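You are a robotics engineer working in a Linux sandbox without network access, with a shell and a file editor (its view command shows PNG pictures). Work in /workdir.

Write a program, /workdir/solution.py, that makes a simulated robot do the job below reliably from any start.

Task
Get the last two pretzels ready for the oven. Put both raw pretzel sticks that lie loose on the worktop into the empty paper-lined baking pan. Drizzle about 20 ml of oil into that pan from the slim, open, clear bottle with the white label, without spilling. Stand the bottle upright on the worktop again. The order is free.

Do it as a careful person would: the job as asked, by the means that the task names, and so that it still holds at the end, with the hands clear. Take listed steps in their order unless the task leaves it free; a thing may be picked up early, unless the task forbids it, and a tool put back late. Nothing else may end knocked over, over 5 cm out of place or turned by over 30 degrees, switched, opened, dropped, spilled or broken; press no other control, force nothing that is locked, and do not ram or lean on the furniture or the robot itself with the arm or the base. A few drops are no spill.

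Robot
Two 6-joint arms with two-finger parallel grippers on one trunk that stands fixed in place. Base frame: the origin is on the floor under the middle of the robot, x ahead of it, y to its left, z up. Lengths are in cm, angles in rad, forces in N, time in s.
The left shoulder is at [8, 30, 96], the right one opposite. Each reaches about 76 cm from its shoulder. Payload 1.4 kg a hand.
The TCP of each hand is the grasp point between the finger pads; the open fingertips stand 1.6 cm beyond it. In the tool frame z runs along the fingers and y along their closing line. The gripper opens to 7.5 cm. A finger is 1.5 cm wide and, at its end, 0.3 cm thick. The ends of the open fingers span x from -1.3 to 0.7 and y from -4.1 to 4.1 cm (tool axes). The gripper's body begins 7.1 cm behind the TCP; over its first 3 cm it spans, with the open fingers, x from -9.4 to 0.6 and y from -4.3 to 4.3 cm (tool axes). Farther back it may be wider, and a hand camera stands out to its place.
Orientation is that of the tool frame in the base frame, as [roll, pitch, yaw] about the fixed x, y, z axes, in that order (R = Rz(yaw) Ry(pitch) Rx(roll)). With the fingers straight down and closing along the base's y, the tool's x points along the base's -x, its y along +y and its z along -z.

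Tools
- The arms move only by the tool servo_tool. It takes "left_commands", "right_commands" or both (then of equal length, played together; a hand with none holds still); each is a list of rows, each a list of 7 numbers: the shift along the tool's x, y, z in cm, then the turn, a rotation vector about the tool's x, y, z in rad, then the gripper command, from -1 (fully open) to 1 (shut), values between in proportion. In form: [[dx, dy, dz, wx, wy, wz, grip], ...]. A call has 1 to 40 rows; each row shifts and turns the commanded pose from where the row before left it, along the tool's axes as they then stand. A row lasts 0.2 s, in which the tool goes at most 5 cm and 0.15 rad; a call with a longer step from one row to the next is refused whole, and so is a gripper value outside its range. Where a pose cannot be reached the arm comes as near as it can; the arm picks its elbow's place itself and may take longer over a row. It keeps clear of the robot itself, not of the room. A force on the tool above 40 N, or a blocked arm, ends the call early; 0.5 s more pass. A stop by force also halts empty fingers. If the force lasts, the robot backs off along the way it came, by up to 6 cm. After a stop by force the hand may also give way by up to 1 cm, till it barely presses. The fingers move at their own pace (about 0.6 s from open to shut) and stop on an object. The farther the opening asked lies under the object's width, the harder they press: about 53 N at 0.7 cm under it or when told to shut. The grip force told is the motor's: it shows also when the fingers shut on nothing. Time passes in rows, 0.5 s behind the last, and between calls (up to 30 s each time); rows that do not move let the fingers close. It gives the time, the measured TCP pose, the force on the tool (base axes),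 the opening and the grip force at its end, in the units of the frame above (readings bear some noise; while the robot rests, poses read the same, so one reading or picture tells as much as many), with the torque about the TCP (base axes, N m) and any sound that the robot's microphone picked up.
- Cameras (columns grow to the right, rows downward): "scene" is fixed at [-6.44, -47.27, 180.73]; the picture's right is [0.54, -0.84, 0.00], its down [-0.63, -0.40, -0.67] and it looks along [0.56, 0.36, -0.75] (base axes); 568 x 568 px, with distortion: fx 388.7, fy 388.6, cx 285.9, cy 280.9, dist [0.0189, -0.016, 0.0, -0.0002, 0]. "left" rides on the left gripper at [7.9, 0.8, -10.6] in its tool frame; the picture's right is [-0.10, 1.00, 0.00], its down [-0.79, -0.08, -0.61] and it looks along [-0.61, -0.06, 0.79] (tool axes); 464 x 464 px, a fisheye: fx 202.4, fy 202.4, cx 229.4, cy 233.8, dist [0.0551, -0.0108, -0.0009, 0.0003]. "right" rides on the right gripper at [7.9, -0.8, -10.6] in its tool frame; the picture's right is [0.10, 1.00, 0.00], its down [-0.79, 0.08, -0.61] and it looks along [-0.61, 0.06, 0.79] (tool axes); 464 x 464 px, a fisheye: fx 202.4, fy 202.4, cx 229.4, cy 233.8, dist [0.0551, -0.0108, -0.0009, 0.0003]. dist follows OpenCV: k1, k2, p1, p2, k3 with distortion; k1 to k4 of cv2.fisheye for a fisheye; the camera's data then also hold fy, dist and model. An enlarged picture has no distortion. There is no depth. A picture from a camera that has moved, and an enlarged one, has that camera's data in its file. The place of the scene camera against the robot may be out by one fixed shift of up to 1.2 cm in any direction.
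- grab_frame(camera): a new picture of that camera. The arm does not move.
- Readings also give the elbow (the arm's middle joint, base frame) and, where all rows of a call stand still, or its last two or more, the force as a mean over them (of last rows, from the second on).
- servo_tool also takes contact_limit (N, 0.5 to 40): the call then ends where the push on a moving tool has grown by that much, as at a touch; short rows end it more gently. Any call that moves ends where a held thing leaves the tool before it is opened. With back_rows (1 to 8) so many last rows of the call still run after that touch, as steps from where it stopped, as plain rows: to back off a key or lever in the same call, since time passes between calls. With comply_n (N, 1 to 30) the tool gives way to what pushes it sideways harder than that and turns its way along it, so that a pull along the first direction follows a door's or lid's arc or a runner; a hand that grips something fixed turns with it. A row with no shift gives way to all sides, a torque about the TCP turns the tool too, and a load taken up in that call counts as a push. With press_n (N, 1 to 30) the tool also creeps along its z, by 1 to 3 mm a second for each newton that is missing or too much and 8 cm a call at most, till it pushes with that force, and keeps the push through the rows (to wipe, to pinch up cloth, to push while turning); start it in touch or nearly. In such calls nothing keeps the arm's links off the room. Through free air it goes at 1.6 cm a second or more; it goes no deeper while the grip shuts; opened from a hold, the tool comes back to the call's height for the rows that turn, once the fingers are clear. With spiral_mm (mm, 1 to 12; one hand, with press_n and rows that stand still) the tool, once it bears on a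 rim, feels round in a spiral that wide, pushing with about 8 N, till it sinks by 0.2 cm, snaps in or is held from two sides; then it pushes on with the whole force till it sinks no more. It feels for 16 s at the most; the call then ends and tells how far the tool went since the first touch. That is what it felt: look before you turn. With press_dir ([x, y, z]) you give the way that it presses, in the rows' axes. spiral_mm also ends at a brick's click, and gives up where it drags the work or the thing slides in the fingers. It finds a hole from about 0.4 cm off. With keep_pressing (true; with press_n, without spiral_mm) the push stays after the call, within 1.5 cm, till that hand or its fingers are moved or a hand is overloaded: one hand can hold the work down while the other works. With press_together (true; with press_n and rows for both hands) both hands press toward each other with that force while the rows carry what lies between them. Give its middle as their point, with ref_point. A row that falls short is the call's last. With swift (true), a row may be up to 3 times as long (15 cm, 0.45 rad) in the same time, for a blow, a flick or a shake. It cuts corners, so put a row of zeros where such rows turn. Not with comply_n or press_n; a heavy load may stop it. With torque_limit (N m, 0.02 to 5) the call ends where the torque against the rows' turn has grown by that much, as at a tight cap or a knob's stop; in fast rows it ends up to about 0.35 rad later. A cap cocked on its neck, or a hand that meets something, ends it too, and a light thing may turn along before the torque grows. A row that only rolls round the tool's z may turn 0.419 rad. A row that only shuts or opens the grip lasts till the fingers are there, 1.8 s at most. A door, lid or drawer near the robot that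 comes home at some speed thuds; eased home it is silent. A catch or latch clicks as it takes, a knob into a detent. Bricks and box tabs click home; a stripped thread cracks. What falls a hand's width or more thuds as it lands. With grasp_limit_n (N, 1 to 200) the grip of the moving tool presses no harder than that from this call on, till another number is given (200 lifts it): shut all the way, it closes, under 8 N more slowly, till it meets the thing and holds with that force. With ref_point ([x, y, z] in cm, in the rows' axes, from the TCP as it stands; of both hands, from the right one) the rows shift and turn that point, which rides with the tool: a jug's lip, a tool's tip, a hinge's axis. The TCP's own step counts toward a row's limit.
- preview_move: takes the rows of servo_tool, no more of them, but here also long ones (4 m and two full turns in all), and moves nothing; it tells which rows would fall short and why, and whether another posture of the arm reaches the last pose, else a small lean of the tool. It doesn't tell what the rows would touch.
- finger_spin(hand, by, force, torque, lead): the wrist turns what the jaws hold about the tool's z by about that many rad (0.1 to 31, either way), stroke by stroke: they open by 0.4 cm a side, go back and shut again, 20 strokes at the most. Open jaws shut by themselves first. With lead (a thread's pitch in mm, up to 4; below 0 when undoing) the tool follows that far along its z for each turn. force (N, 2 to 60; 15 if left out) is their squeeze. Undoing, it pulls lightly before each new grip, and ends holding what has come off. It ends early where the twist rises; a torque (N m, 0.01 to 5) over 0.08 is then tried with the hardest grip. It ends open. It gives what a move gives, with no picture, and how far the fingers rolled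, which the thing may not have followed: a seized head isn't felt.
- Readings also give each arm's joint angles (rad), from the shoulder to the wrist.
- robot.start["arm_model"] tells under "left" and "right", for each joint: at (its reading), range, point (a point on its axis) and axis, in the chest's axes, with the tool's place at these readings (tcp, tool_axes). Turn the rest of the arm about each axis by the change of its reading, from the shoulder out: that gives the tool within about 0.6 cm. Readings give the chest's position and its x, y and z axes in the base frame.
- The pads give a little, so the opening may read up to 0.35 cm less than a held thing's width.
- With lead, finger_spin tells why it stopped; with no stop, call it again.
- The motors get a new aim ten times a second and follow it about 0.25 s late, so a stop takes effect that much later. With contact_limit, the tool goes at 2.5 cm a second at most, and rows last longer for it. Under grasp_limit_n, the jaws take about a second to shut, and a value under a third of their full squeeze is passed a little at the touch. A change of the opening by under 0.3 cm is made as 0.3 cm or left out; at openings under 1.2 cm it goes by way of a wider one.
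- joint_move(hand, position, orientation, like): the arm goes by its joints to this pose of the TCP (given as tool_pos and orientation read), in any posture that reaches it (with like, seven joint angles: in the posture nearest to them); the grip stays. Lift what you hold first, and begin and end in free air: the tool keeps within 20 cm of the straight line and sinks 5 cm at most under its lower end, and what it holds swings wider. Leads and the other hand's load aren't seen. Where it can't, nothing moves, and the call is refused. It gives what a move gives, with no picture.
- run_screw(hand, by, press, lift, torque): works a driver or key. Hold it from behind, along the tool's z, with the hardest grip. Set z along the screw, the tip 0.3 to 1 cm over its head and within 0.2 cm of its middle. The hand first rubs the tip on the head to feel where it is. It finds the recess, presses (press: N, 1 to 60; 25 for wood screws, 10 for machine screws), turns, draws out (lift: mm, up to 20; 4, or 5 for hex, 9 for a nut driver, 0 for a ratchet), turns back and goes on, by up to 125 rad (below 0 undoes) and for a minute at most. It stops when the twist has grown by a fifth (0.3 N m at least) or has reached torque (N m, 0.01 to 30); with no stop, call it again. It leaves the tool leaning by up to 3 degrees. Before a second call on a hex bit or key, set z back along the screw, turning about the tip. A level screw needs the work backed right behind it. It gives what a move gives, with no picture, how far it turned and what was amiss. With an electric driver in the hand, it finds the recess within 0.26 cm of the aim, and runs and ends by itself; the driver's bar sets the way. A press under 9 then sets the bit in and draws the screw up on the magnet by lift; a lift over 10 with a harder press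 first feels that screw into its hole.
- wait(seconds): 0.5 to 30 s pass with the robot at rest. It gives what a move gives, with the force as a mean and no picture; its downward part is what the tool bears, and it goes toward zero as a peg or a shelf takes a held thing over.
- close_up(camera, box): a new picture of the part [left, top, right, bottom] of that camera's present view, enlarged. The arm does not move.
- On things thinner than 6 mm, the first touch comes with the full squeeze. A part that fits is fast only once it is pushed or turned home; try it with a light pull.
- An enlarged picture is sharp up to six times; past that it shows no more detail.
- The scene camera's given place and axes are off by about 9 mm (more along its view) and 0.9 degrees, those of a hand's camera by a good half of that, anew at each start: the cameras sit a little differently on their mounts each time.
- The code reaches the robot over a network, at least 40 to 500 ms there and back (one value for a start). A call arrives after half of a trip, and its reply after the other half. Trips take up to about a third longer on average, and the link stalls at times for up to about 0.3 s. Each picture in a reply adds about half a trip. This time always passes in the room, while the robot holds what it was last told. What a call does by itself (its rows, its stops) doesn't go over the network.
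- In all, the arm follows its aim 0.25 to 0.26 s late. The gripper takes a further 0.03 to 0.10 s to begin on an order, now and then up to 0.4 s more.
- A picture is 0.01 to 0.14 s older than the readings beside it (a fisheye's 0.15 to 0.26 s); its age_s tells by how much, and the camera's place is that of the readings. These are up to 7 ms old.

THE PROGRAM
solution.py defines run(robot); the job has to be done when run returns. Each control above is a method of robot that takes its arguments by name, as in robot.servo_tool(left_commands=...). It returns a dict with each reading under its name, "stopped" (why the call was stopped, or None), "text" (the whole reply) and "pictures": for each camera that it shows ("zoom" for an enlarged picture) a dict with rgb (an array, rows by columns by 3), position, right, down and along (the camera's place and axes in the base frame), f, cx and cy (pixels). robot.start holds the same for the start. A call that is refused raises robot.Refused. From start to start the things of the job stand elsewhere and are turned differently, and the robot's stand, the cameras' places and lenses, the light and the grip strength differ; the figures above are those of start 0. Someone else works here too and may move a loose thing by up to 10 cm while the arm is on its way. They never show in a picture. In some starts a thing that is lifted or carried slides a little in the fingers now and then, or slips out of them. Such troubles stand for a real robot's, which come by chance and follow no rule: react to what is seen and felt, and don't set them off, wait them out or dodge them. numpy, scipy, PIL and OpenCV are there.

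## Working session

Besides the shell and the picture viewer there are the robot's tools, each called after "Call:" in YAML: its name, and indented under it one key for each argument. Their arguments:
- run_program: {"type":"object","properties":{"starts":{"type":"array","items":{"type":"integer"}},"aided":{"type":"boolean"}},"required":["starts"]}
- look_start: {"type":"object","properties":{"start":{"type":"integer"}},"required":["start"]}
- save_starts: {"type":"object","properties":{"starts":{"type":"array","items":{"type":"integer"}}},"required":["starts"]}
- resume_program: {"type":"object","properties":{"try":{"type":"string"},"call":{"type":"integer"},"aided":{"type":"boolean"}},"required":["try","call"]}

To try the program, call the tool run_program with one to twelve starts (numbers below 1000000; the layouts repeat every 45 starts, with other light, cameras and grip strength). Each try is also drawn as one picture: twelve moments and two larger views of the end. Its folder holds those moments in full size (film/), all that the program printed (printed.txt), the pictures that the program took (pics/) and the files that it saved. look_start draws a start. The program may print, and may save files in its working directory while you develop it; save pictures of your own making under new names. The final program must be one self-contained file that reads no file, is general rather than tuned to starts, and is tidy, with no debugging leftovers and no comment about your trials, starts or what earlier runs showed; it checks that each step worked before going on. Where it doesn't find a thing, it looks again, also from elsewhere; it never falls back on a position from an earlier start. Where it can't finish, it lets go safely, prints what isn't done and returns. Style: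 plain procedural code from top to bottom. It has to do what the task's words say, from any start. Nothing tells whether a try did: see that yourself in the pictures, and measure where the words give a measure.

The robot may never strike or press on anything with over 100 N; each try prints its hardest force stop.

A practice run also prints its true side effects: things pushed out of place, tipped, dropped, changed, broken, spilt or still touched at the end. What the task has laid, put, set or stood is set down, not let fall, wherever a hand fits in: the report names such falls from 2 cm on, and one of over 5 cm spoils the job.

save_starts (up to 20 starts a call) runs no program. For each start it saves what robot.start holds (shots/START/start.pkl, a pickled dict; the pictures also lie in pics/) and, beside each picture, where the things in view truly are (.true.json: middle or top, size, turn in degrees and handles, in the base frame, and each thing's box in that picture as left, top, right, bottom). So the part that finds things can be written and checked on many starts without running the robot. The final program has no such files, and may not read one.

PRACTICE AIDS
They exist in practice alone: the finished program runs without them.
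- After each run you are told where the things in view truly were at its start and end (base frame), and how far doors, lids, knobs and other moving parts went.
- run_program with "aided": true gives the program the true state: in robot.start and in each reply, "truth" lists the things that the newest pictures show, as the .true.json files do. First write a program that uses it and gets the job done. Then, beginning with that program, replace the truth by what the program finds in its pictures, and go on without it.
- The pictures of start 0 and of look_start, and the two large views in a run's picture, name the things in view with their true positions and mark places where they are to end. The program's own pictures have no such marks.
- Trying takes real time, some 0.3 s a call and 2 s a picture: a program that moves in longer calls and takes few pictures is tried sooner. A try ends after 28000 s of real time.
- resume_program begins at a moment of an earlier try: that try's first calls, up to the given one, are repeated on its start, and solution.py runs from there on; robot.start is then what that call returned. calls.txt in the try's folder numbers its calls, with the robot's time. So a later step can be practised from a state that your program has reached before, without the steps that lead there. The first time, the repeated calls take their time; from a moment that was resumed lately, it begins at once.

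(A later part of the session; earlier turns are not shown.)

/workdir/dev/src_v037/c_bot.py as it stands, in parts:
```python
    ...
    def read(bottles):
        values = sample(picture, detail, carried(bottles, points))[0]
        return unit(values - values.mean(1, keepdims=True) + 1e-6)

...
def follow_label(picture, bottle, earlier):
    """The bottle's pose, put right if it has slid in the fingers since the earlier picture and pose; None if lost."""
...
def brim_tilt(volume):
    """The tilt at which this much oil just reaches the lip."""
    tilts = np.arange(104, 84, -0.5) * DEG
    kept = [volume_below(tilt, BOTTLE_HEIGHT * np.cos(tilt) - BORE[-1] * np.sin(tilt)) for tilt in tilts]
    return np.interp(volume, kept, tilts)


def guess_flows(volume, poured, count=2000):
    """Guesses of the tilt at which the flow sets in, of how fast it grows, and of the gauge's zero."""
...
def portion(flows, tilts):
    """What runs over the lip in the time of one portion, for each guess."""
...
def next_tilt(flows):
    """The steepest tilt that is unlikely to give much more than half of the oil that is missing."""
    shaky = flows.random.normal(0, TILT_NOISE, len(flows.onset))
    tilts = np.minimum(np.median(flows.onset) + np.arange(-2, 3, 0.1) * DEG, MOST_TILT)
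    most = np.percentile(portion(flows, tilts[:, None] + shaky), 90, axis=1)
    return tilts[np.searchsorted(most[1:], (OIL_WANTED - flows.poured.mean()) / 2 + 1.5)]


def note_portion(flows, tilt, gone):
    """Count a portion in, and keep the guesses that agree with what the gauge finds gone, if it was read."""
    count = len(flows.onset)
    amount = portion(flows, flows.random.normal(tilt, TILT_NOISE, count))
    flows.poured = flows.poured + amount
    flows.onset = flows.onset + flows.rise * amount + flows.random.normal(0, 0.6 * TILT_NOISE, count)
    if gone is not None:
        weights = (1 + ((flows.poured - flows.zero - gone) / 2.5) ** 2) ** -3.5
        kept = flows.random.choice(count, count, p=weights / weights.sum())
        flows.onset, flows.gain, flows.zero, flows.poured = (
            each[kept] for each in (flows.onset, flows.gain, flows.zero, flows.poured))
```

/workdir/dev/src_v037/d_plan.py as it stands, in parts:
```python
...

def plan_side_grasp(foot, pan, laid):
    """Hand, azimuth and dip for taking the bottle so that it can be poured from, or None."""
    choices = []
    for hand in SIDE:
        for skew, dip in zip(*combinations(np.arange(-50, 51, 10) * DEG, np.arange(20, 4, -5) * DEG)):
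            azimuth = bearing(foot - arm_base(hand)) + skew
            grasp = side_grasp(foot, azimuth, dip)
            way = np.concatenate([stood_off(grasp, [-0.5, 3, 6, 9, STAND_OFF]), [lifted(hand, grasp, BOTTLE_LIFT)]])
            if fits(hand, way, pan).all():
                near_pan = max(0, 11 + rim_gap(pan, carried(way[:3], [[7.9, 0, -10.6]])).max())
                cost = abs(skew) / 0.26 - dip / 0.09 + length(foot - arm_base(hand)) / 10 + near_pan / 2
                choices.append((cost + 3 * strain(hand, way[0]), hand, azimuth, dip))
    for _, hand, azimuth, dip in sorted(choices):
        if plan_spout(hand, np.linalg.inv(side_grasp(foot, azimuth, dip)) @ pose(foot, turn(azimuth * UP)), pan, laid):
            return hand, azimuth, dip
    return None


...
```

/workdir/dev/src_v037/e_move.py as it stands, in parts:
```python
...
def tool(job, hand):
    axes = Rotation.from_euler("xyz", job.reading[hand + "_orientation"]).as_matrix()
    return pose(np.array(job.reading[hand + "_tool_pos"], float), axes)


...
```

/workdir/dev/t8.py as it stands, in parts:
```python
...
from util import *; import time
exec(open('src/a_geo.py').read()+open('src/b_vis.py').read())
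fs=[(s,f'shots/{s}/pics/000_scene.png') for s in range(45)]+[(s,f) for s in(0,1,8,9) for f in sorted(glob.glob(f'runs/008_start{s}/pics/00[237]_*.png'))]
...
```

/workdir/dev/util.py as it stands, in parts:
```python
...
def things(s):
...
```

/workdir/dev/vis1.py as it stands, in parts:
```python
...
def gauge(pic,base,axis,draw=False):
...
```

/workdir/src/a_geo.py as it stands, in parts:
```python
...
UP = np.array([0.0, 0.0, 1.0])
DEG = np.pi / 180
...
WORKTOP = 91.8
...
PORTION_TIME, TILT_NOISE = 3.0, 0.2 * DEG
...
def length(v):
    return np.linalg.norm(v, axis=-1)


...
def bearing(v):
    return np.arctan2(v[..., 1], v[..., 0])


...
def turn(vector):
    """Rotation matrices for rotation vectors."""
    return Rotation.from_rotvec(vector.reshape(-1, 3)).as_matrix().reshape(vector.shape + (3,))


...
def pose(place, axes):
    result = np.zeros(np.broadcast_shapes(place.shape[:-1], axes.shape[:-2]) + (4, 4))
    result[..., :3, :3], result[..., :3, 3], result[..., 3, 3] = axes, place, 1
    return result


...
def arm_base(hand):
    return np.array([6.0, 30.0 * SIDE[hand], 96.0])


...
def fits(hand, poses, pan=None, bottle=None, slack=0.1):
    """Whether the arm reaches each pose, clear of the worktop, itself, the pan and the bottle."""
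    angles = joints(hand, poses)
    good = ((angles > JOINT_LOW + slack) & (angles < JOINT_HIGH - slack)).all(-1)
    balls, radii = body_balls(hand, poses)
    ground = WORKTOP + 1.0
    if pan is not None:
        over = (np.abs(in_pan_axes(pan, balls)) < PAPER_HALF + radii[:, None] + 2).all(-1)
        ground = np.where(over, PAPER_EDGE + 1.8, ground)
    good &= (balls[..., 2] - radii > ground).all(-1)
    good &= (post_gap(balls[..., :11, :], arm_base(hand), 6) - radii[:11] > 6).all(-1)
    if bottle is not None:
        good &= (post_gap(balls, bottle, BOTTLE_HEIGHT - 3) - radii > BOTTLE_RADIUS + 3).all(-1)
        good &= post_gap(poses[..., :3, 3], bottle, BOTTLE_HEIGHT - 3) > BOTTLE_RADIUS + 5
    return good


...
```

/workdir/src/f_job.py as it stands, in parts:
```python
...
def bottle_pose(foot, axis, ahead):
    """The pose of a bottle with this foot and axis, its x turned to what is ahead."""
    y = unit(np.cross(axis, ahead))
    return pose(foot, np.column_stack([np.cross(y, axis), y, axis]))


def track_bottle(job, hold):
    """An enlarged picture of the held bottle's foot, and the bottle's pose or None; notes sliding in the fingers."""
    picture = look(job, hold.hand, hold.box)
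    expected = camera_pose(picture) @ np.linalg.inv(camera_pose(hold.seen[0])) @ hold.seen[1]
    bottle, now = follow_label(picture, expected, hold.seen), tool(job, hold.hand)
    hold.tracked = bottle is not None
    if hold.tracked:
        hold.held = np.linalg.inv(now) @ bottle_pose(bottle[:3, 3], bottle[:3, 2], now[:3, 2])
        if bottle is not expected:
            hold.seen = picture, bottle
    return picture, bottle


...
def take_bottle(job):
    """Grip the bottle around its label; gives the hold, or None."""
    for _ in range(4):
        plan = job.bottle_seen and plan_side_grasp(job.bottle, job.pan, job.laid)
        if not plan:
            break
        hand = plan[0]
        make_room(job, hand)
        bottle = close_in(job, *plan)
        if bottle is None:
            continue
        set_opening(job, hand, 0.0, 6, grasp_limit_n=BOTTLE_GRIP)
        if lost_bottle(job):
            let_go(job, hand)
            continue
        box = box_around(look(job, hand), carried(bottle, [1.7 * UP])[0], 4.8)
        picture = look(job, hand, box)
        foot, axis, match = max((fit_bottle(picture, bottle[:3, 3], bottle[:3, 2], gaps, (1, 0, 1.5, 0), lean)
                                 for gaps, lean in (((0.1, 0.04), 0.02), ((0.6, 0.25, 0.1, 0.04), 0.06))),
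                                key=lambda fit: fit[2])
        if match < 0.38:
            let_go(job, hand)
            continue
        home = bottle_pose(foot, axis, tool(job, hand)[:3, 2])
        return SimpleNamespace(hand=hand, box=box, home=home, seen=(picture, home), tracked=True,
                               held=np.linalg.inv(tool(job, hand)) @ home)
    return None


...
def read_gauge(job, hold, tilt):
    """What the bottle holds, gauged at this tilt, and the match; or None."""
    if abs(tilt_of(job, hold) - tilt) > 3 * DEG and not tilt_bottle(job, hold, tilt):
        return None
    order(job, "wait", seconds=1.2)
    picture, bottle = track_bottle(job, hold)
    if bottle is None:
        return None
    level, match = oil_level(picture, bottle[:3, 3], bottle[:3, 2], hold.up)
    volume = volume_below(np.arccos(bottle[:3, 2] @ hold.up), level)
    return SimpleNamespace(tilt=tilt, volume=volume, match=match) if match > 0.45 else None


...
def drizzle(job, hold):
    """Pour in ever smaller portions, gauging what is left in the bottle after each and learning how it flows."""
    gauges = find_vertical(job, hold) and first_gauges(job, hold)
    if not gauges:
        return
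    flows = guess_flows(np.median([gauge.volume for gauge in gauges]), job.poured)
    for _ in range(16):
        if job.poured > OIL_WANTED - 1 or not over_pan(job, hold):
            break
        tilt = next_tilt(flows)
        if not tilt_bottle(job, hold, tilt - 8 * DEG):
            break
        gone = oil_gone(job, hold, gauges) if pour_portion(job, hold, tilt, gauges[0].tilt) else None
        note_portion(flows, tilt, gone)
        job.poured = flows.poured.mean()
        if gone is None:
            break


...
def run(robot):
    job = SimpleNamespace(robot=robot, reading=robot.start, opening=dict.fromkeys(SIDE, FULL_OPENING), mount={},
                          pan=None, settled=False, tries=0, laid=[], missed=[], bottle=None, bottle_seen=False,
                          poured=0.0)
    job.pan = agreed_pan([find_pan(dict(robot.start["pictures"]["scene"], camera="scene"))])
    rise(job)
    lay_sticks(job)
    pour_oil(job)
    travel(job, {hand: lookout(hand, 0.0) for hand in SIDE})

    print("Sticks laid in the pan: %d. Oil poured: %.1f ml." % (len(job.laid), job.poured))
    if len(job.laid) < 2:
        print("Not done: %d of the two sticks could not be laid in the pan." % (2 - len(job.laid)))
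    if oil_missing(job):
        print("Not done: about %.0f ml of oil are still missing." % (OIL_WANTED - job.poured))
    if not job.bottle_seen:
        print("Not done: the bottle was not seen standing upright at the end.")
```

View /tmp/m.png

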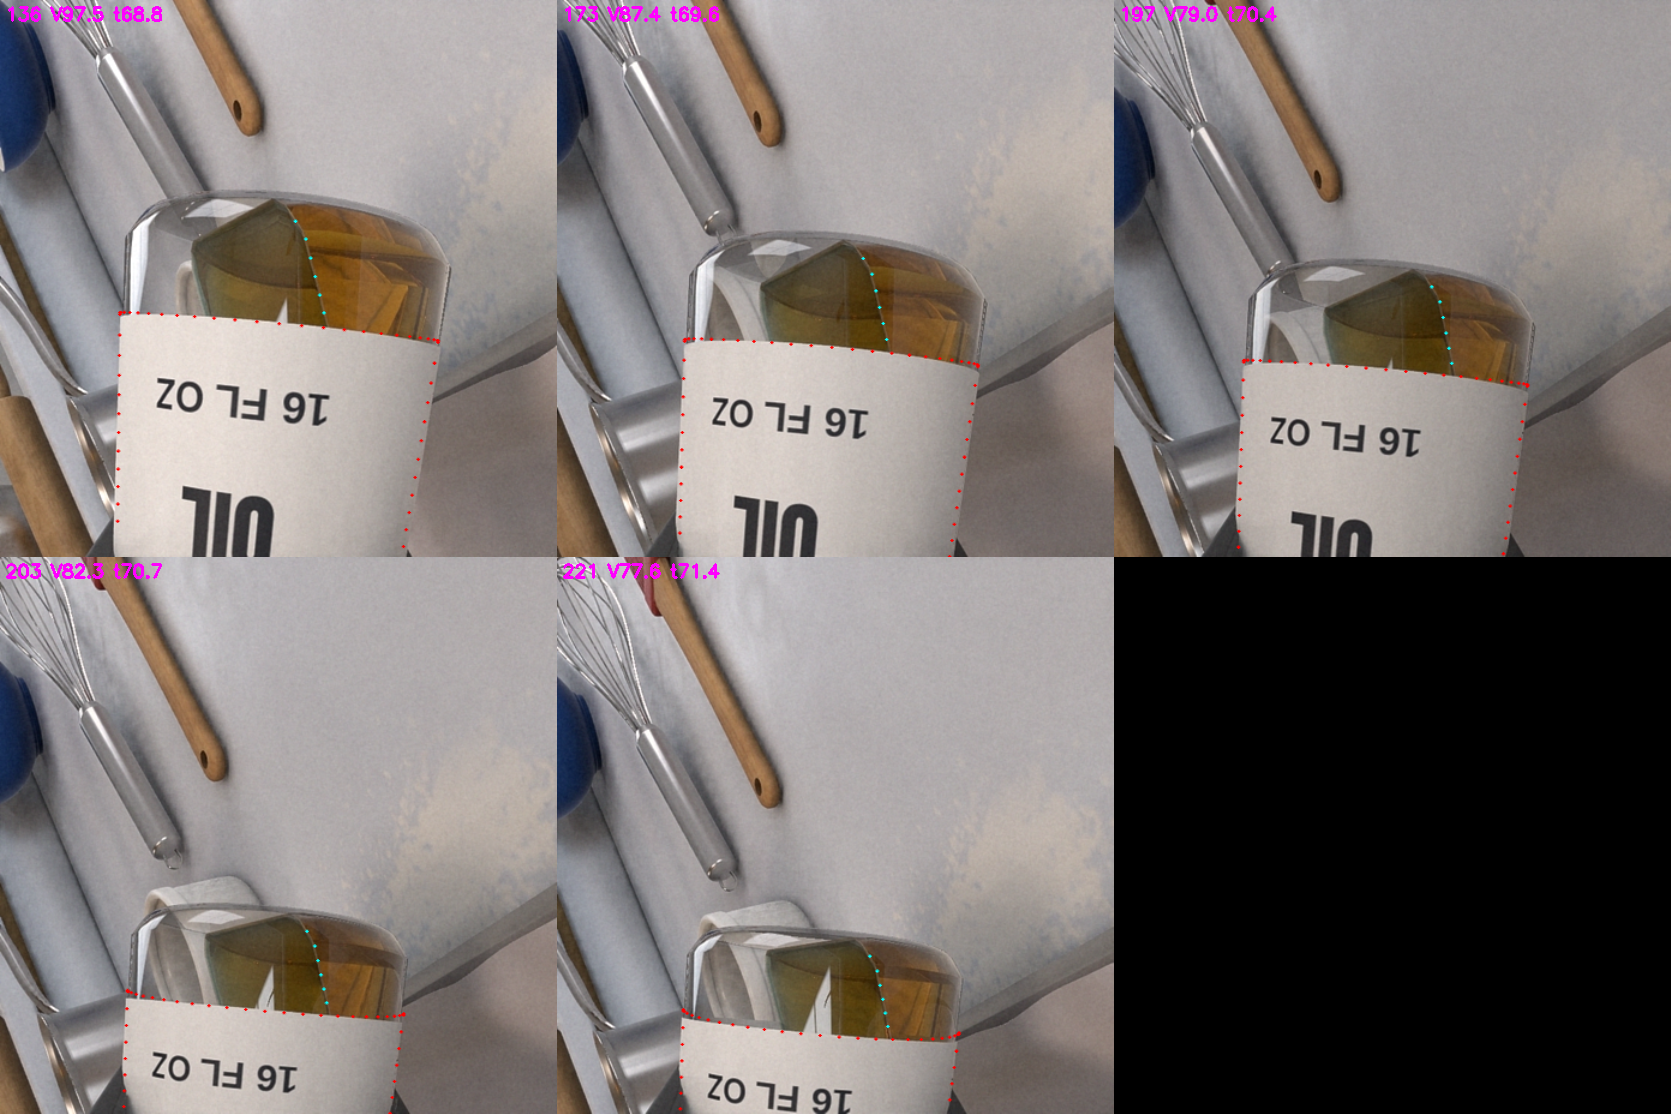

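```bash
cd /workdir; python3 - <<'E'
def sub(p,old,new):
    s=open(p).read(); assert s.count(old)==1,(p,old,s.count(old)); open(p,'w').write(s.replace(old,new))
f='src/f_job.py'
sub(f,'''    bottle, now = follow_label(picture, expected, hold.seen), tool(job, hold.hand)
    hold.tracked = bottle is not None
    if hold.tracked:
        hold.held = np.linalg.inv(now) @ bottle_pose(bottle[:3, 3], bottle[:3, 2], now[:3, 2])
        if bottle is not expected:
            hold.seen = picture, bottle
    return picture, bottle
''','''    found, now = follow_label(picture, expected, hold.seen), tool(job, hold.hand)
    hold.tracked = found is not None
    if not hold.tracked:
        return picture, None
    bottle = bottle_pose(found[:3, 3], found[:3, 2], now[:3, 2])
    hold.held = np.linalg.inv(now) @ bottle
    if found is not expected:
        hold.seen = picture, bottle
    return picture, bottle
''')
sub(f,"return SimpleNamespace(tilt=tilt, volume=volume, match=match) if","return SimpleNamespace(tilt=tilt, volume=volume, match=match, held=hold.held) if")
sub(f,'''    flows = guess_flows(np.median([gauge.volume for gauge in gauges]), job.poured)
''','''    flows, held = guess_flows(np.median([gauge.volume for gauge in gauges]), job.poured), gauges[0].held
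''')
sub(f,'''        note_portion(flows, tilt, gone)
        job.poured = flows.poured.mean()
''','''        note_portion(flows, tilt, gone, length((hold.held - held)[:3, 3]))
        job.poured, held = flows.poured.mean(), hold.held
''')
sub('src/c_bot.py','''def note_portion(flows, tilt, gone):
    """Count a portion in, and keep the guesses that agree with what the gauge finds gone, if it was read."""
    count = len(flows.onset)
''','''def note_portion(flows, tilt, gone, slide):
    """Count a portion in, and keep the guesses that agree with what the gauge finds gone, if it was read.

    The farther the bottle has slid in the fingers meanwhile, the less sure are its tilt and the gauge's zero.
    """
    count = len(flows.onset)
    flows.onset = flows.onset + flows.random.normal(0, TILT_NOISE * min(slide, 2), count)
    flows.zero = flows.zero + flows.random.normal(0, 3.5 * min(slide, 2), count)
''')
sub('src/a_geo.py',"- radii[:11] > 6).all(-1)","- radii[:11] > 9.5).all(-1)")
sub('src/d_plan.py','''def plan_side_grasp(foot, pan, laid):
    """Hand, azimuth and dip for taking the bottle so that it can be poured from, or None."""
''','''def plan_side_grasp(foot, pan, laid, failed):
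    """Hand, azimuth and dip for taking the bottle so that it can be poured from, or None; shuns failed azimuths."""
''')
sub('src/d_plan.py','''                choices.append((cost + 3 * strain''','''                cost += sum(abs(azimuth - each) < 0.15 for each in failed)
                choices.append((cost + 3 * strain''')
sub(f,"plan_side_grasp(job.bottle, job.pan, job.laid)","plan_side_grasp(job.bottle, job.pan, job.laid, job.failed)")
sub(f,'''        if bottle is None:
            continue
        set_opening''','''        if bottle is None:
            job.failed.append(plan[1])
            continue
        set_opening''')
sub(f,'''                          poured=0.0)''','''                          failed=[], poured=0.0)''')
E
cd dev; cat > fs.py <<'E'
from lg import *
def sim(seed,use,pslide):
    R=np.random.default_rng(seed); V=R.uniform(65,105)
    flows=guess_flows(V,0.0)
    true=SimpleNamespace(onset=np.array([brim_tilt(V)+R.normal(0.1,0.8)*DEG]),gain=1.4*R.lognormal(0,.4),rise=flows.rise); poured=0; zero=R.normal(0,.7)
    for n in range(16):
        if flows.poured.mean()>19: break
        t=next_tilt(flows); s=R.uniform(.2,1.5) if R.random()<pslide else 0
        true.onset=true.onset+R.normal(0,.22*DEG*s); zero+=R.normal(2,2)*s
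        a=float(portion(true,np.array([t+R.normal(0,.15*DEG)]))[0]); poured+=a; true.onset=true.onset+true.rise*a
        note_portion(flows,t,poured-zero+R.normal(0,.4),s*use)
    return poured,n
for ps in (0.35,0):
  for use in (0,0.6,1,1.5)[:4 if ps else 1]:
    r=np.array([sim(k,use,ps) for k in range(120)]); print(ps,use,np.percentile(r[:,0],[2,10,50,90,98]),r[:,1].mean())
E
time python3 fs.py
python3 - <<'E'
from lg import *
import itertools
miss=0
for k in range(45):
    try: T=things(k)
    except Exception: continue
    pan=T['baking pan']; Pn=pose(np.array([*pan['centre'][:2],WORKTOP]),turn(UP*(pan['yaw']+90)*DEG))
    b=np.array([*T['oil bottle']['centre'][:2],WORKTOP])
    if length(b-arm_base('right'))>41: continue
    o=[]
    for d in ([0,0,0],[2,1.5,0],[-2,0,0],[-3,-4,0],[0,-8,0]):
        r=plan_side_grasp(b+d,Pn,[],[]); o.append(r and '%s%.0f/%.0f'%(r[0][0],(r[1]-bearing(b+d-arm_base(r[0])))/DEG,r[2]/DEG))
    print(k,b[:2],o)
E
```

```text
0.35 0 [18.4 19.8 24.3 32.  39.5] 9.025
0.35 0.6 [18.1 19.5 22.3 26.5 29.7] 8.316666666666666
0.35 1 [17.2 18.8 21.3 26.2 29.9] 8.175
0.35 1.5 [16.6 18.3 21.  25.6 30.1] 8.166666666666666
0 0 [17.9 18.4 19.5 20.7 22. ] 7.791666666666667
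1 [ 45.6 -21.8] ['r10/20', 'r10/20', 'r10/20', 'r0/20', 'r0/20']
4 [ 36.1 -25.7] ['r20/20', 'r20/20', 'l40/20', 'l30/20', 'r20/20']
6 [ 44.9 -33. ] ['r0/20', 'r0/20', 'r0/20', 'r0/20', 'r0/20']
13 [ 42.6 -32. ] ['r0/20', 'r0/20', 'r10/20', 'r-20/20', 'r0/20']
15 [ 45.7 -23.7] ['r0/20', 'r0/20', 'r0/20', 'r0/20', 'r0/20']
20 [ 46.3 -36.2] ['r0/20', 'r0/20', 'r0/20', 'r0/20', 'r0/20']
22 [ 42. -29.] ['r10/20', 'r10/20', 'r20/20', 'r20/20', 'r0/20']
real	3m26.036s
user	2m59.459s
sys	0m26.697s
```

```bash
cd /workdir; ls; cat mk.sh; wc -l src/*.py; ls dev | head -80
```

```text
__pycache__
dev
mk.sh
pics
runs
shots
show.py
solution.py
src
start0
#!/bin/bash
cd /workdir
if [ "$1" = final ]; then cat src/*.py > solution.py; else cat src/*.py dev/wrap.py $1 > solution.py; fi
python3 -m py_compile solution.py && wc -l solution.py
  231 src/a_geo.py
  232 src/b_vis.py
  273 src/c_bot.py
  213 src/d_plan.py
  127 src/e_move.py
  557 src/f_job.py
 1633 total
b1.py
b2.py
b3.py
b3new.py
b4.py
b5.py
b6.py
b7.py
b8.py
b9.py
c1.py
d1.py
d2.py
e1.py
e10.py
e2.py
e21.py
e22.py
e23.py
e24.py
e25.py
e26.py
e3.py
e4.py
e5.py
e6.py
e7.py
e8.py
e9.py
ed.py
el.py
fe.py
fe2.py
fs.py
g1.py
g2.py
g3.py
g4.py
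g5.py
g6.py
g7.py
g8.py
gz.py
h1.py
h10.py
h2.py
h3.py
h4.py
h5.py
h6.py
h7.py
h8.py
h9.py
k1.py
k10.py
k11.py
k12.py
k13.py
k14.py
k15.py
k2.py
k3.py
k4.py
k5.py
k6.py
k7.py
k8.py
k9.py
lg.py
lib0.py
m1.py
mont.py
mv.py
mv2.py
nopour.py
o1.py
o2.py
ov.py
p1.py
p10.py
```

```bash
cd /workdir; cat src/a_geo.py src/b_vis.py
```

```text
"""Lay two raw pretzel sticks in the lined pan, drizzle 20 ml of oil into it, stand the bottle back.

Lengths are in cm, angles in rad, volumes in ml. A pose is a 4 x 4 matrix in the base frame.
"""
from types import SimpleNamespace

import cv2
import numpy as np
from scipy.spatial.transform import Rotation

UP = np.array([0.0, 0.0, 1.0])
DEG = np.pi / 180

# The things of the job
WORKTOP = 91.8
OIL_WANTED = 20.0
PAPER_HALF = np.array([20.0, 13.5])
PAN_FLOOR_HALF = np.array([17.5, 12.0])
PAPER_EDGE = WORKTOP + 2.0
STICK_HALF = 7.8
STICK_MIDDLE = WORKTOP + 1.3
BOTTLE_RADIUS, BOTTLE_HEIGHT = 3.12, 20.7
LABEL_LOW, LABEL_HIGH = 1.87, 10.4
BORE_AT, BORE = [0.1, 0.62, 12.9, 18.8, 20.7], [2.58, 2.97, 2.97, 1.05, 1.05]

# The arms: swing, shoulder, elbow, wrist pitch, wrist yaw, roll
SIDE = {"left": 1, "right": -1}
UPPER_ARM, FOREARM, WRIST_LINK, ELBOW_OFFSET = 26.4, 25.23, 7.35, 0.24
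WRIST_TO_TCP = np.array([4.43, 0.0, 16.78])
JOINT_LOW = np.array([-2.5, -1.536, 0.3, -1.536, -1.536, -2.06])
JOINT_HIGH = np.array([2.5, 2.06, 3.054, 1.536, 1.536, 2.06])
LEAST_BEND, FULL_OPENING = 0.6, 7.5

# The ways of working
VIEWS = np.array([(15, -10), (0, -35), (35, 10), (-15, -55), (55, -20)]) * DEG
HOVER_HEIGHT, CARRY_HEIGHT, STICK_DROP = WORKTOP + 12, WORKTOP + 19.5, 0.8
PINCH_AHEAD, LONG_END, LAY_SCATTER = 1.0, 8.8, 3.0
ASTRIDE, BESIDE, PINCHED, RELEASED = 5.4, 3.4, 0.7, 4.2
DOUGH_GRIP, BOTTLE_GRIP = 2.5, 30
STAND_OFF, BOTTLE_LIFT, LONG_SLIDE = 12.0, 5.5, 4.5
PLUMB_TILTS, GAUGE_TILTS, MOST_TILT = np.array([62, 75]) * DEG, np.array([80, 74, 68, 62]) * DEG, 104 * DEG
PORTION_TIME, TILT_NOISE = 3.0, 0.2 * DEG


# ---------------------------------------------------------------- geometry

def length(v):
    return np.linalg.norm(v, axis=-1)


def unit(v):
    return v / length(v)[..., None]


def dot(a, b):
    return (a * b).sum(-1)


def along(amount, direction):
    return np.asarray(amount, float)[..., None] * direction


def heading(angle):
    return np.stack([np.cos(angle), np.sin(angle), np.zeros_like(angle)], -1)


def bearing(v):
    return np.arctan2(v[..., 1], v[..., 0])


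def wrapped(angle, period=2 * np.pi):
    return (angle + period / 2) % period - period / 2


def combinations(*ranges):
    return [a.ravel() for a in np.meshgrid(*ranges, indexing="ij")]


def turn(vector):
    """Rotation matrices for rotation vectors."""
    return Rotation.from_rotvec(vector.reshape(-1, 3)).as_matrix().reshape(vector.shape + (3,))


def turn_between(a, b):
    """The rotation vector, in the axes of pose a, that leads to pose b."""
    return Rotation.from_matrix(a[:3, :3].T @ b[:3, :3]).as_rotvec()


def pose(place, axes):
    result = np.zeros(np.broadcast_shapes(place.shape[:-1], axes.shape[:-2]) + (4, 4))
    result[..., :3, :3], result[..., :3, 3], result[..., 3, 3] = axes, place, 1
    return result


def shifted(poses, shift):
    return pose(poses[..., :3, 3] + shift, poses[..., :3, :3])


def carried(poses, points):
    """Where points that ride with the poses lie in the base frame."""
    return poses[..., None, :3, 3] + np.asarray(points, float) @ np.swapaxes(poses[..., :3, :3], -1, -2)


def pointing(azimuth, dip):
    """Tool axes with the fingers dipped below the horizon and closing level."""
    azimuth, dip = np.broadcast_arrays(azimuth, dip)
    z = along(np.cos(dip), heading(azimuth)) - along(np.sin(dip), UP)
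    y = heading(azimuth + np.pi / 2)
    return np.stack([np.cross(y, z), y, z], -1)


def in_pan_axes(pan, points):
    return (points - pan[:3, 3]) @ pan[:3, :2]


# ---------------------------------------------------------------- the arms

def arm_base(hand):
    return np.array([6.0, 30.0 * SIDE[hand], 96.0])


def within_reach(points, spare=0):
    return np.minimum(*(length(points - arm_base(hand)) for hand in SIDE)) < 72 + spare


def joints(hand, poses):
    """Joint angles for tool poses; NaN where a pose is out of reach."""
    wrist = poses[..., :3, 3] - poses[..., :3, :3] @ WRIST_TO_TCP - arm_base(hand)
    x, z = poses[..., :3, 0], poses[..., :3, 2]
    swing = bearing(wrist)
    out = heading(swing)
    yaw = np.arcsin(np.clip(dot(z, np.cross(UP, out)), -1, 1))
    slope = np.arctan2(dot(z, out), z[..., 2]) % (2 * np.pi)
    far = length(wrist[..., :2]) - 2 - WRIST_LINK * np.sin(slope)
    high = wrist[..., 2] - WRIST_LINK * np.cos(slope)
    cosine = (far ** 2 + high ** 2 - UPPER_ARM ** 2 - FOREARM ** 2) / (2 * UPPER_ARM * FOREARM)
    bend = np.arccos(np.where(np.abs(cosine) < 1, cosine, np.nan))
    shoulder = np.arctan2(far, high) - np.arctan2(FOREARM * np.sin(bend), UPPER_ARM + FOREARM * cosine)
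    elbow = bend + ELBOW_OFFSET
    unrolled = along(np.cos(slope), out) - along(np.sin(slope), UP)
    roll = np.arctan2(dot(np.cross(unrolled, x), z), dot(unrolled, x))
    return np.stack([swing, shoulder, elbow, slope - shoulder - elbow, yaw, roll], -1)


def kept_bent(hand, poses):
    """The poses, drawn toward the shoulder where the elbow would else come straight and snap through."""
    inward = unit(arm_base(hand) - carried(poses, [-WRIST_TO_TCP]))
    options = shifted(poses[:, None], along(np.arange(0, 8, 0.05), inward))
    return options[np.arange(len(poses)), (joints(hand, options)[..., 2] > LEAST_BEND).argmax(1)]


def skeleton(hand, angles):
    """Elbow, end of the forearm, wrist and tool pose for joint angles."""
    swing, shoulder, bend, pitch, yaw, roll = np.moveaxis(angles, -1, 0)
    out = heading(swing)

    def link(slope):
        return along(np.sin(slope), out) + along(np.cos(slope), UP)

    slope = shoulder + bend + pitch
    elbow = arm_base(hand) + 2 * out + UPPER_ARM * link(shoulder)
    forearm = elbow + FOREARM * link(shoulder + bend - ELBOW_OFFSET)
    wrist = forearm + WRIST_LINK * link(slope)
    z = along(np.cos(yaw), link(slope)) + along(np.sin(yaw), np.cross(UP, out))
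    unrolled = link(slope + np.pi / 2)
    x = along(np.cos(roll), unrolled) + along(np.sin(roll), np.cross(z, unrolled))
    axes = np.stack([x, np.cross(z, x), z], -1)
    return elbow, forearm, wrist, pose(wrist + axes @ WRIST_TO_TCP, axes)


def body_balls(hand, poses):
    """Centres and radii of balls that cover the hand camera, the gripper's body and the arm."""
    elbow, forearm, wrist, _ = skeleton(hand, joints(hand, poses))
    corners = [[x, y, z] for x in (-9.4, 0.6) for y in (-4.3, 4.3) for z in (-7.1, -10.1)]
    on_hand = carried(poses, [[7.9, 0.8 * SIDE[hand], -10.6], [-4.4, 0, -12]] + corners)
    on_arm = np.stack([wrist, forearm, (2 * forearm + elbow) / 3, (forearm + 2 * elbow) / 3], -2)
    return np.concatenate([on_hand, on_arm], -2), np.array([1.8, 3.6] + [0.4] * 8 + [5, 5, 3.5, 3.5])


def post_gap(points, foot, height):
    """Distance of points from an upright line."""
    return length(points - foot - along(np.clip(points[..., 2] - foot[2], 0, height), UP))


def fits(hand, poses, pan=None, bottle=None, slack=0.1):
    """Whether the arm reaches each pose, clear of the worktop, itself, the pan and the bottle."""
    angles = joints(hand, poses)
    good = ((angles > JOINT_LOW + slack) & (angles < JOINT_HIGH - slack)).all(-1)
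    balls, radii = body_balls(hand, poses)
    ground = WORKTOP + 1.0
    if pan is not None:
        over = (np.abs(in_pan_axes(pan, balls)) < PAPER_HALF + radii[:, None] + 2).all(-1)
        ground = np.where(over, PAPER_EDGE + 1.8, ground)
    good &= (balls[..., 2] - radii > ground).all(-1)
    good &= (post_gap(balls[..., :11, :], arm_base(hand), 6) - radii[:11] > 9.5).all(-1)
    if bottle is not None:
        good &= (post_gap(balls, bottle, BOTTLE_HEIGHT - 3) - radii > BOTTLE_RADIUS + 3).all(-1)
        good &= post_gap(poses[..., :3, 3], bottle, BOTTLE_HEIGHT - 3) > BOTTLE_RADIUS + 5
    return good


def eased(count):
    return (1 - np.cos(np.pi * np.arange(1, count + 1) / count)) / 2


def timed(curve, step=4.0, twist=0.12):
    """One pose a row along curve(0..1), starting and ending softly."""
    coarse = curve(np.linspace(0, 1, 21))
    pace = max(max(length(b[:3, 3] - a[:3, 3]) / step, length(turn_between(a, b)) / twist)
               for a, b in zip(coarse, coarse[1:]))
    return curve(eased(max(1, int(np.ceil(32 * pace)))))


def straight(a, b, step=4.0):
    shift, twist = b[:3, 3] - a[:3, 3], turn_between(a, b)
    return timed(lambda s: pose(a[:3, 3] + along(s, shift), a[:3, :3] @ turn(along(s, twist))), step)


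def swung(hand, a, b):
    """The way from a to b on which all joints turn evenly."""
    first, last = joints(hand, a), joints(hand, b)
    if np.isnan(first + last).any():
        return straight(a, b)
    return timed(lambda s: skeleton(hand, first + along(s, last - first))[3])


def lookout(hand, azimuth):
    """A high, drawn-in pose from which the hand camera overlooks the worktop."""
    return pose(arm_base(hand) + 22 * heading(azimuth) + 23.5 * UP, pointing(azimuth, 40 * DEG))


# ---------------------------------------------------------------- pictures

def camera_pose(picture):
    axes = np.column_stack([picture["right"], picture["down"], picture["along"]])
    return pose(np.asarray(picture["position"], float), axes)


def project(picture, points):
    """Pixels of base frame points, and whether they fall within the picture."""
    camera = camera_pose(picture)
    x, y, z = np.moveaxis((points - camera[:3, 3]) @ camera[:3, :3], -1, 0)
    k = picture.get("dist")
    if picture.get("model") == "fisheye":
        radius = np.hypot(x, y) + 1e-9
        angle = np.arctan2(radius, z)
        scale = angle * np.polyval([k[3], k[2], k[1], k[0], 1], angle ** 2) / radius
        x, y, seen = x * scale, y * scale, angle < 1.03
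    else:
        x, y = x / np.maximum(z, 1e-3), y / np.maximum(z, 1e-3)
        square = x * x + y * y
        seen = (z > 0) & (square < 2)
        if k is not None:
            scale = np.polyval([k[4], k[1], k[0], 1], np.minimum(square, 2))
            x, y = x * scale, y * scale
    pixels = np.stack([picture["f"] * x + picture["cx"], picture.get("fy", picture["f"]) * y + picture["cy"]], -1)
    return pixels, seen & (pixels > 1).all(-1) & (pixels < np.array(picture["rgb"].shape[1::-1]) - 2).all(-1)


def sample(picture, image, points):
    """The image's values at a table of base frame points, and whether they are in view."""
    pixels, seen = project(picture, points)
    return cv2.remap(image, np.clip(pixels, -1, 4000).astype(np.float32), None, cv2.INTER_LINEAR), seen


def log_colours(picture, blur, erase=0):
    """Log colours, so that differences don't depend on the light; dark print up to erase px is removed."""
    image = np.log(picture["rgb"].astype(np.float32) + 12)
    if erase > 1:
        image = cv2.morphologyEx(image, cv2.MORPH_CLOSE, disc(erase))
    return cv2.GaussianBlur(image, (0, 0), blur)


def disc(size):
    return cv2.getStructuringElement(cv2.MORPH_ELLIPSE, (int(size) | 1,) * 2)


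def yellow(colours):
    return (colours[..., 0] + colours[..., 1]) / 2 - colours[..., 2]


def pink(colours):
    """Sets the paper apart from the worktop, in warm light as in cold."""
    return colours[..., 0] - 1.6 * colours[..., 1] + 0.6 * colours[..., 2]


def ground_grid(height, cell):
    x, y = np.meshgrid(np.arange(15, 95, cell), np.arange(-85, 85, cell), indexing="ij")
    return np.dstack([x, y, np.full_like(x, height)])


def worktop_white(picture, image):
    """The log colour of the pale surfaces around the robot."""
    colours, seen = sample(picture, image, ground_grid(WORKTOP, 2.0)[5:-8])
    colours = colours[seen] if seen.sum() > 20 else image.reshape(-1, 3)
    return np.median(colours[colours[:, 2] >= np.percentile(colours[:, 2], 65)], axis=0)


def search(score, mean, spread, rounds=8, count=300):
    """Climb to the best score by drawing ever closer around the best guesses."""
    random = np.random.default_rng(0)
    mean, cover = np.array(mean, float), np.diag(np.square(spread))
    for _ in range(rounds):
        guesses = random.multivariate_normal(mean, cover, count)
        guesses[0] = mean
        best = guesses[np.argsort(-score(guesses))[:count // 10]]
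        cover = 0.25 * cover + 0.375 * ((best - mean).T @ (best - mean) / len(best) + np.cov(best.T))
        mean = best.mean(0)
    return mean, float(score(mean[None])[0])


def straight_edges(picture):
    """The rays to both ends of each straight edge in a fisheye picture, apart from those of the gripper."""
    grey = cv2.cvtColor(np.sqrt(picture["rgb"] * 255.0).astype(np.uint8), cv2.COLOR_RGB2GRAY)
    ends = cv2.createLineSegmentDetector().detect(grey)[0]
    ends = np.reshape([] if ends is None else ends, (-1, 2, 2)) - [picture["cx"], picture["cy"]]
    flat, angles = ends / [picture["f"], picture["fy"]], np.linspace(0, 1.3, 300)
    angle = np.interp(length(flat), angles * np.polyval([*picture["dist"][::-1], 1], angles ** 2), angles)
    rays = np.dstack([along(np.sin(angle), unit(flat)), np.cos(angle)])
    middle = rays.mean(1)
    keep = (length(rays[:, 0] - rays[:, 1]) > 0.05) & (middle[:, 2] > 0.48)
    keep &= (middle[:, 1] < -0.15) | (np.abs(middle[:, 0]) > 0.62)
    return rays[keep] @ camera_pose(picture)[:3, :3].T


def plumb_line(pictures):
    """The true vertical as a hand's camera sees it, from the room's square edges; and how much edge backs it."""
    a, b = np.moveaxis(np.concatenate([straight_edges(picture) for picture in pictures]), 1, 0)
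    size, normal, middle = length(a - b), unit(np.cross(a, b)), unit(a + b)

    def room(g):
        return turn(g * [1, 1, 0]) @ turn(g * UP)

    def score(g, blur):
        axes = room(g)
        off = ((normal @ axes) ** 2 / np.maximum(1 - (middle @ axes) ** 2, 0.05)).min(-1)
        return np.exp(-0.5 * off / (blur ** 2 + (0.0015 / size) ** 2)) @ size

    guesses = np.column_stack(combinations(np.arange(-8, 9, 2), np.arange(-8, 9, 2), np.arange(-44, 45, 2))) * DEG
    guess, _ = search(lambda g: score(g, 0.015), guesses[score(guesses, 0.025).argmax()], [0.03] * 3, 5, 150)
    guess, support = search(lambda g: score(g, 0.007), guess, [0.01] * 3, 5, 150)
    return room(guess) @ UP, support / len(pictures)


# ---------------------------------------------------------------- finding the pan

def paper_outline(inset):
    """Points along the paper's four sides, in the pan's axes."""
    (a, b), s, t = PAPER_HALF - inset, np.linspace(-17, 17, 10), np.linspace(-10.5, 10.5, 10)
    return np.array([[u, v, 0] for v in (-b, b) for u in s] + [[u, v, 0] for u in (-a, a) for v in t])


def paper_layers(picture):
    """How pink each pixel is, whether it is pale, and whether it may show paper or worktop at all."""
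    image = log_colours(picture, 1.5)
    colours = image - worktop_white(picture, image)
    lit = colours.mean(-1) > -0.6
    tint = np.where(lit, np.maximum(yellow(colours), -0.03), 2).astype(np.float32)
    dough = (cv2.morphologyEx(tint, cv2.MORPH_TOPHAT, np.ones((81, 81))) > 0.11) & (tint < 0.45)
    free = cv2.dilate(dough.astype(np.uint8), disc(5)) == 0
    pale = lit & free & (np.abs(yellow(colours)) < 0.27) & (np.abs(pink(colours)) < 0.11)
    return np.dstack([np.clip(pink(colours), -0.1, 0.1), pale, free]).astype(np.float32)


def paper_score(picture, layers, poses, gap):
    """How well sheets at these poses match an evenly pink patch: in all, and side by side."""
    u, v = combinations(np.linspace(-15, 15, 5), np.linspace(-9, 9, 4))
    face, seen = sample(picture, layers, carried(poses, np.column_stack([u, v, 0 * u])))
    weight = face[..., 1] * seen + 1e-3
    tint = np.average(face[..., 0], 1, weight)[:, None]
    uneven = np.average(np.abs(face[..., 0] - tint), 1, weight)
    foreign = ((face[..., 2] - face[..., 1]) * seen).mean(1)
    inner, seen_in = sample(picture, layers, carried(poses, paper_outline(gap)))
    outer, seen_out = sample(picture, layers, carried(poses, paper_outline(-gap)))
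    paper_in, paper_out = (s[..., 1] * (1 + np.tanh((s[..., 0] - tint + 0.016) / 0.012)) / 2 for s in (inner, outer))
    border = paper_in * (outer[..., 1] - paper_out + 0.4 * (outer[..., 2] - outer[..., 1])) * seen_in * seen_out
    wrong = (inner[..., 1] - paper_in) * seen_in + paper_out * seen_out
    sides = (border - 0.4 * wrong).reshape(len(poses), 4, -1).mean(-1)
    return sides.mean(1) - 0.25 * foreign - 8 * uneven, sides


def find_pan(picture, near=None):
    """The pan's pose (x along its length) and how sure that is, from 0 to 1."""
    layers = paper_layers(picture)
    x, y, yaw = combinations(np.arange(32, 76, 2.5), np.arange(-55, 56, 2.5), np.arange(0, 180, 9) * DEG)
    if near is not None:
        close = np.hypot(x - near[0, 3], y - near[1, 3]) < 15
        close &= np.abs(wrapped(yaw - bearing(near[:3, 0]), np.pi)) < 0.6
        x, y, yaw = x[close], y[close], yaw[close]
    eye = camera_pose(picture)[:3, 3]
    sway = 3 * DEG if picture.get("model") == "fisheye" else 0.7 * DEG

    def placed(g):
        """Sheets at x, y, yaw, as they appear to a camera that is out of level."""
        out_of_level = turn(np.column_stack([g[:, 3], g[:, 4], 0 * g[:, 0]]))
        middle = np.column_stack([g[:, 0], g[:, 1], np.full(len(g), PAPER_EDGE)]) - eye
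        return pose(eye + (out_of_level @ middle[..., None])[..., 0], out_of_level @ turn(along(g[:, 2], UP)))

    def score(g, gap):
        return paper_score(picture, layers, placed(g), gap)[0] - 0.01 * dot(g[:, 3:], g[:, 3:]) / sway ** 2

    guesses = np.column_stack([x, y, yaw, 0 * x, 0 * x])
    scores, fits_found = score(guesses, 3.0), []
    for _ in range(3):
        guess = guesses[scores.argmax()]
        scores[(length(guesses[:, :2] - guess[:2]) < 12) & (np.abs(wrapped(yaw - guess[2], np.pi)) < 0.6)] = -9
        fits_found.append(search(lambda g: score(g, 2.2), guess, [4, 4, 0.1, sway, sway], 7, 200))
    guess, _ = max(fits_found, key=lambda fit: fit[1])
    guess, _ = search(lambda g: score(g, 1.2), guess, [1.5, 1.5, 0.03, sway / 2, sway / 2], 6, 200)
    sure, sides = paper_score(picture, layers, placed(guess[None]), 1.8)
    pinned = min(sides[0, :2].max(), sides[0, 2:].max()) > 0.25
    return pose(np.array([guess[0], guess[1], WORKTOP]), turn(guess[2] * UP)), max(float(sure[0]), 0) * pinned


# ---------------------------------------------------------------- finding the sticks

def find_dough(picture):
    """Dough-coloured patches on the worktop; "odd" tells how unlike a straight stick each is.

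    Where the picture's border cuts a patch short, its middle is reckoned from the end that is in view.
    """
    cell = 0.4
    image = log_colours(picture, 0.7)
    grid = ground_grid(STICK_MIDDLE, cell)
    colours, seen = sample(picture, image, grid)
    colours = cv2.GaussianBlur(colours - worktop_white(picture, image).astype(np.float32), (0, 0), 0.8)
    lit = seen & (colours.mean(-1) > -0.8)
    tint = np.where(lit, yellow(colours), 2).astype(np.float32)
    excess = np.where(lit, tint - cv2.morphologyEx(tint, cv2.MORPH_OPEN, disc(9 / cell)), 0)
    hue = (colours[..., 0] - colours[..., 1]) / np.maximum(colours[..., 1] - colours[..., 2], 0.01)
    dough = (excess > 0.11) & (tint < 0.85) & (hue < 0.75)
    dough = cv2.morphologyEx(dough.astype(np.uint8), cv2.MORPH_OPEN, disc(1.2 / cell))
    count, labels, stats, _ = cv2.connectedComponentsWithStats(dough)
    border, patches = cv2.dilate((~seen).astype(np.uint8), disc(5)) > 0, []
    for label in range(1, count):
        area = stats[label, cv2.CC_STAT_AREA] * cell ** 2
        if not 8 < area < 160:
            continue
        blob = labels == label
        points = grid[blob]
        direction = np.linalg.eigh(np.cov(points.T))[1][:, -1]
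        lengthwise = points @ direction
        ends = np.percentile(lengthwise, [0.5, 99.5])
        span = ends[1] - ends[0]
        odd = (((span - 2 * STICK_HALF) / 3) ** 2 + ((area / span - 2.9) / 1.2) ** 2
               + ((np.median(excess[blob]) - 0.19) / 0.055) ** 2 + ((np.median(hue[blob]) - 0.38) / 0.12) ** 2)
        centre, cut = ends.mean(), lengthwise[border[blob]]
        if len(cut):
            centre += np.sign(cut.mean() - centre) * max(0, STICK_HALF - span / 2)
        middle = points[np.abs(lengthwise - np.clip(centre, *ends)) < 2.5].mean(0)
        patches.append(SimpleNamespace(middle=middle + (centre - middle @ direction) * direction, area=area,
                                       angle=bearing(direction), points=points[::len(points) // 25], odd=odd))
    return patches


def dough_clings(picture, gripper, place):
    """Whether dough reaches from one of the fully open fingertips down toward the place."""
    image = log_colours(picture, 1.0)
    tips = carried(gripper, [[0, -3.5, 1.6], [0, 3.5, 1.6]])
    colours, _ = sample(picture, image, tips[:, None] + along(np.linspace(0.5, 3.5, 12), unit(place - tips)[:, None]))
    return (yellow(colours - worktop_white(picture, image)) > 0.11).mean(1).max() > 0.8
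```

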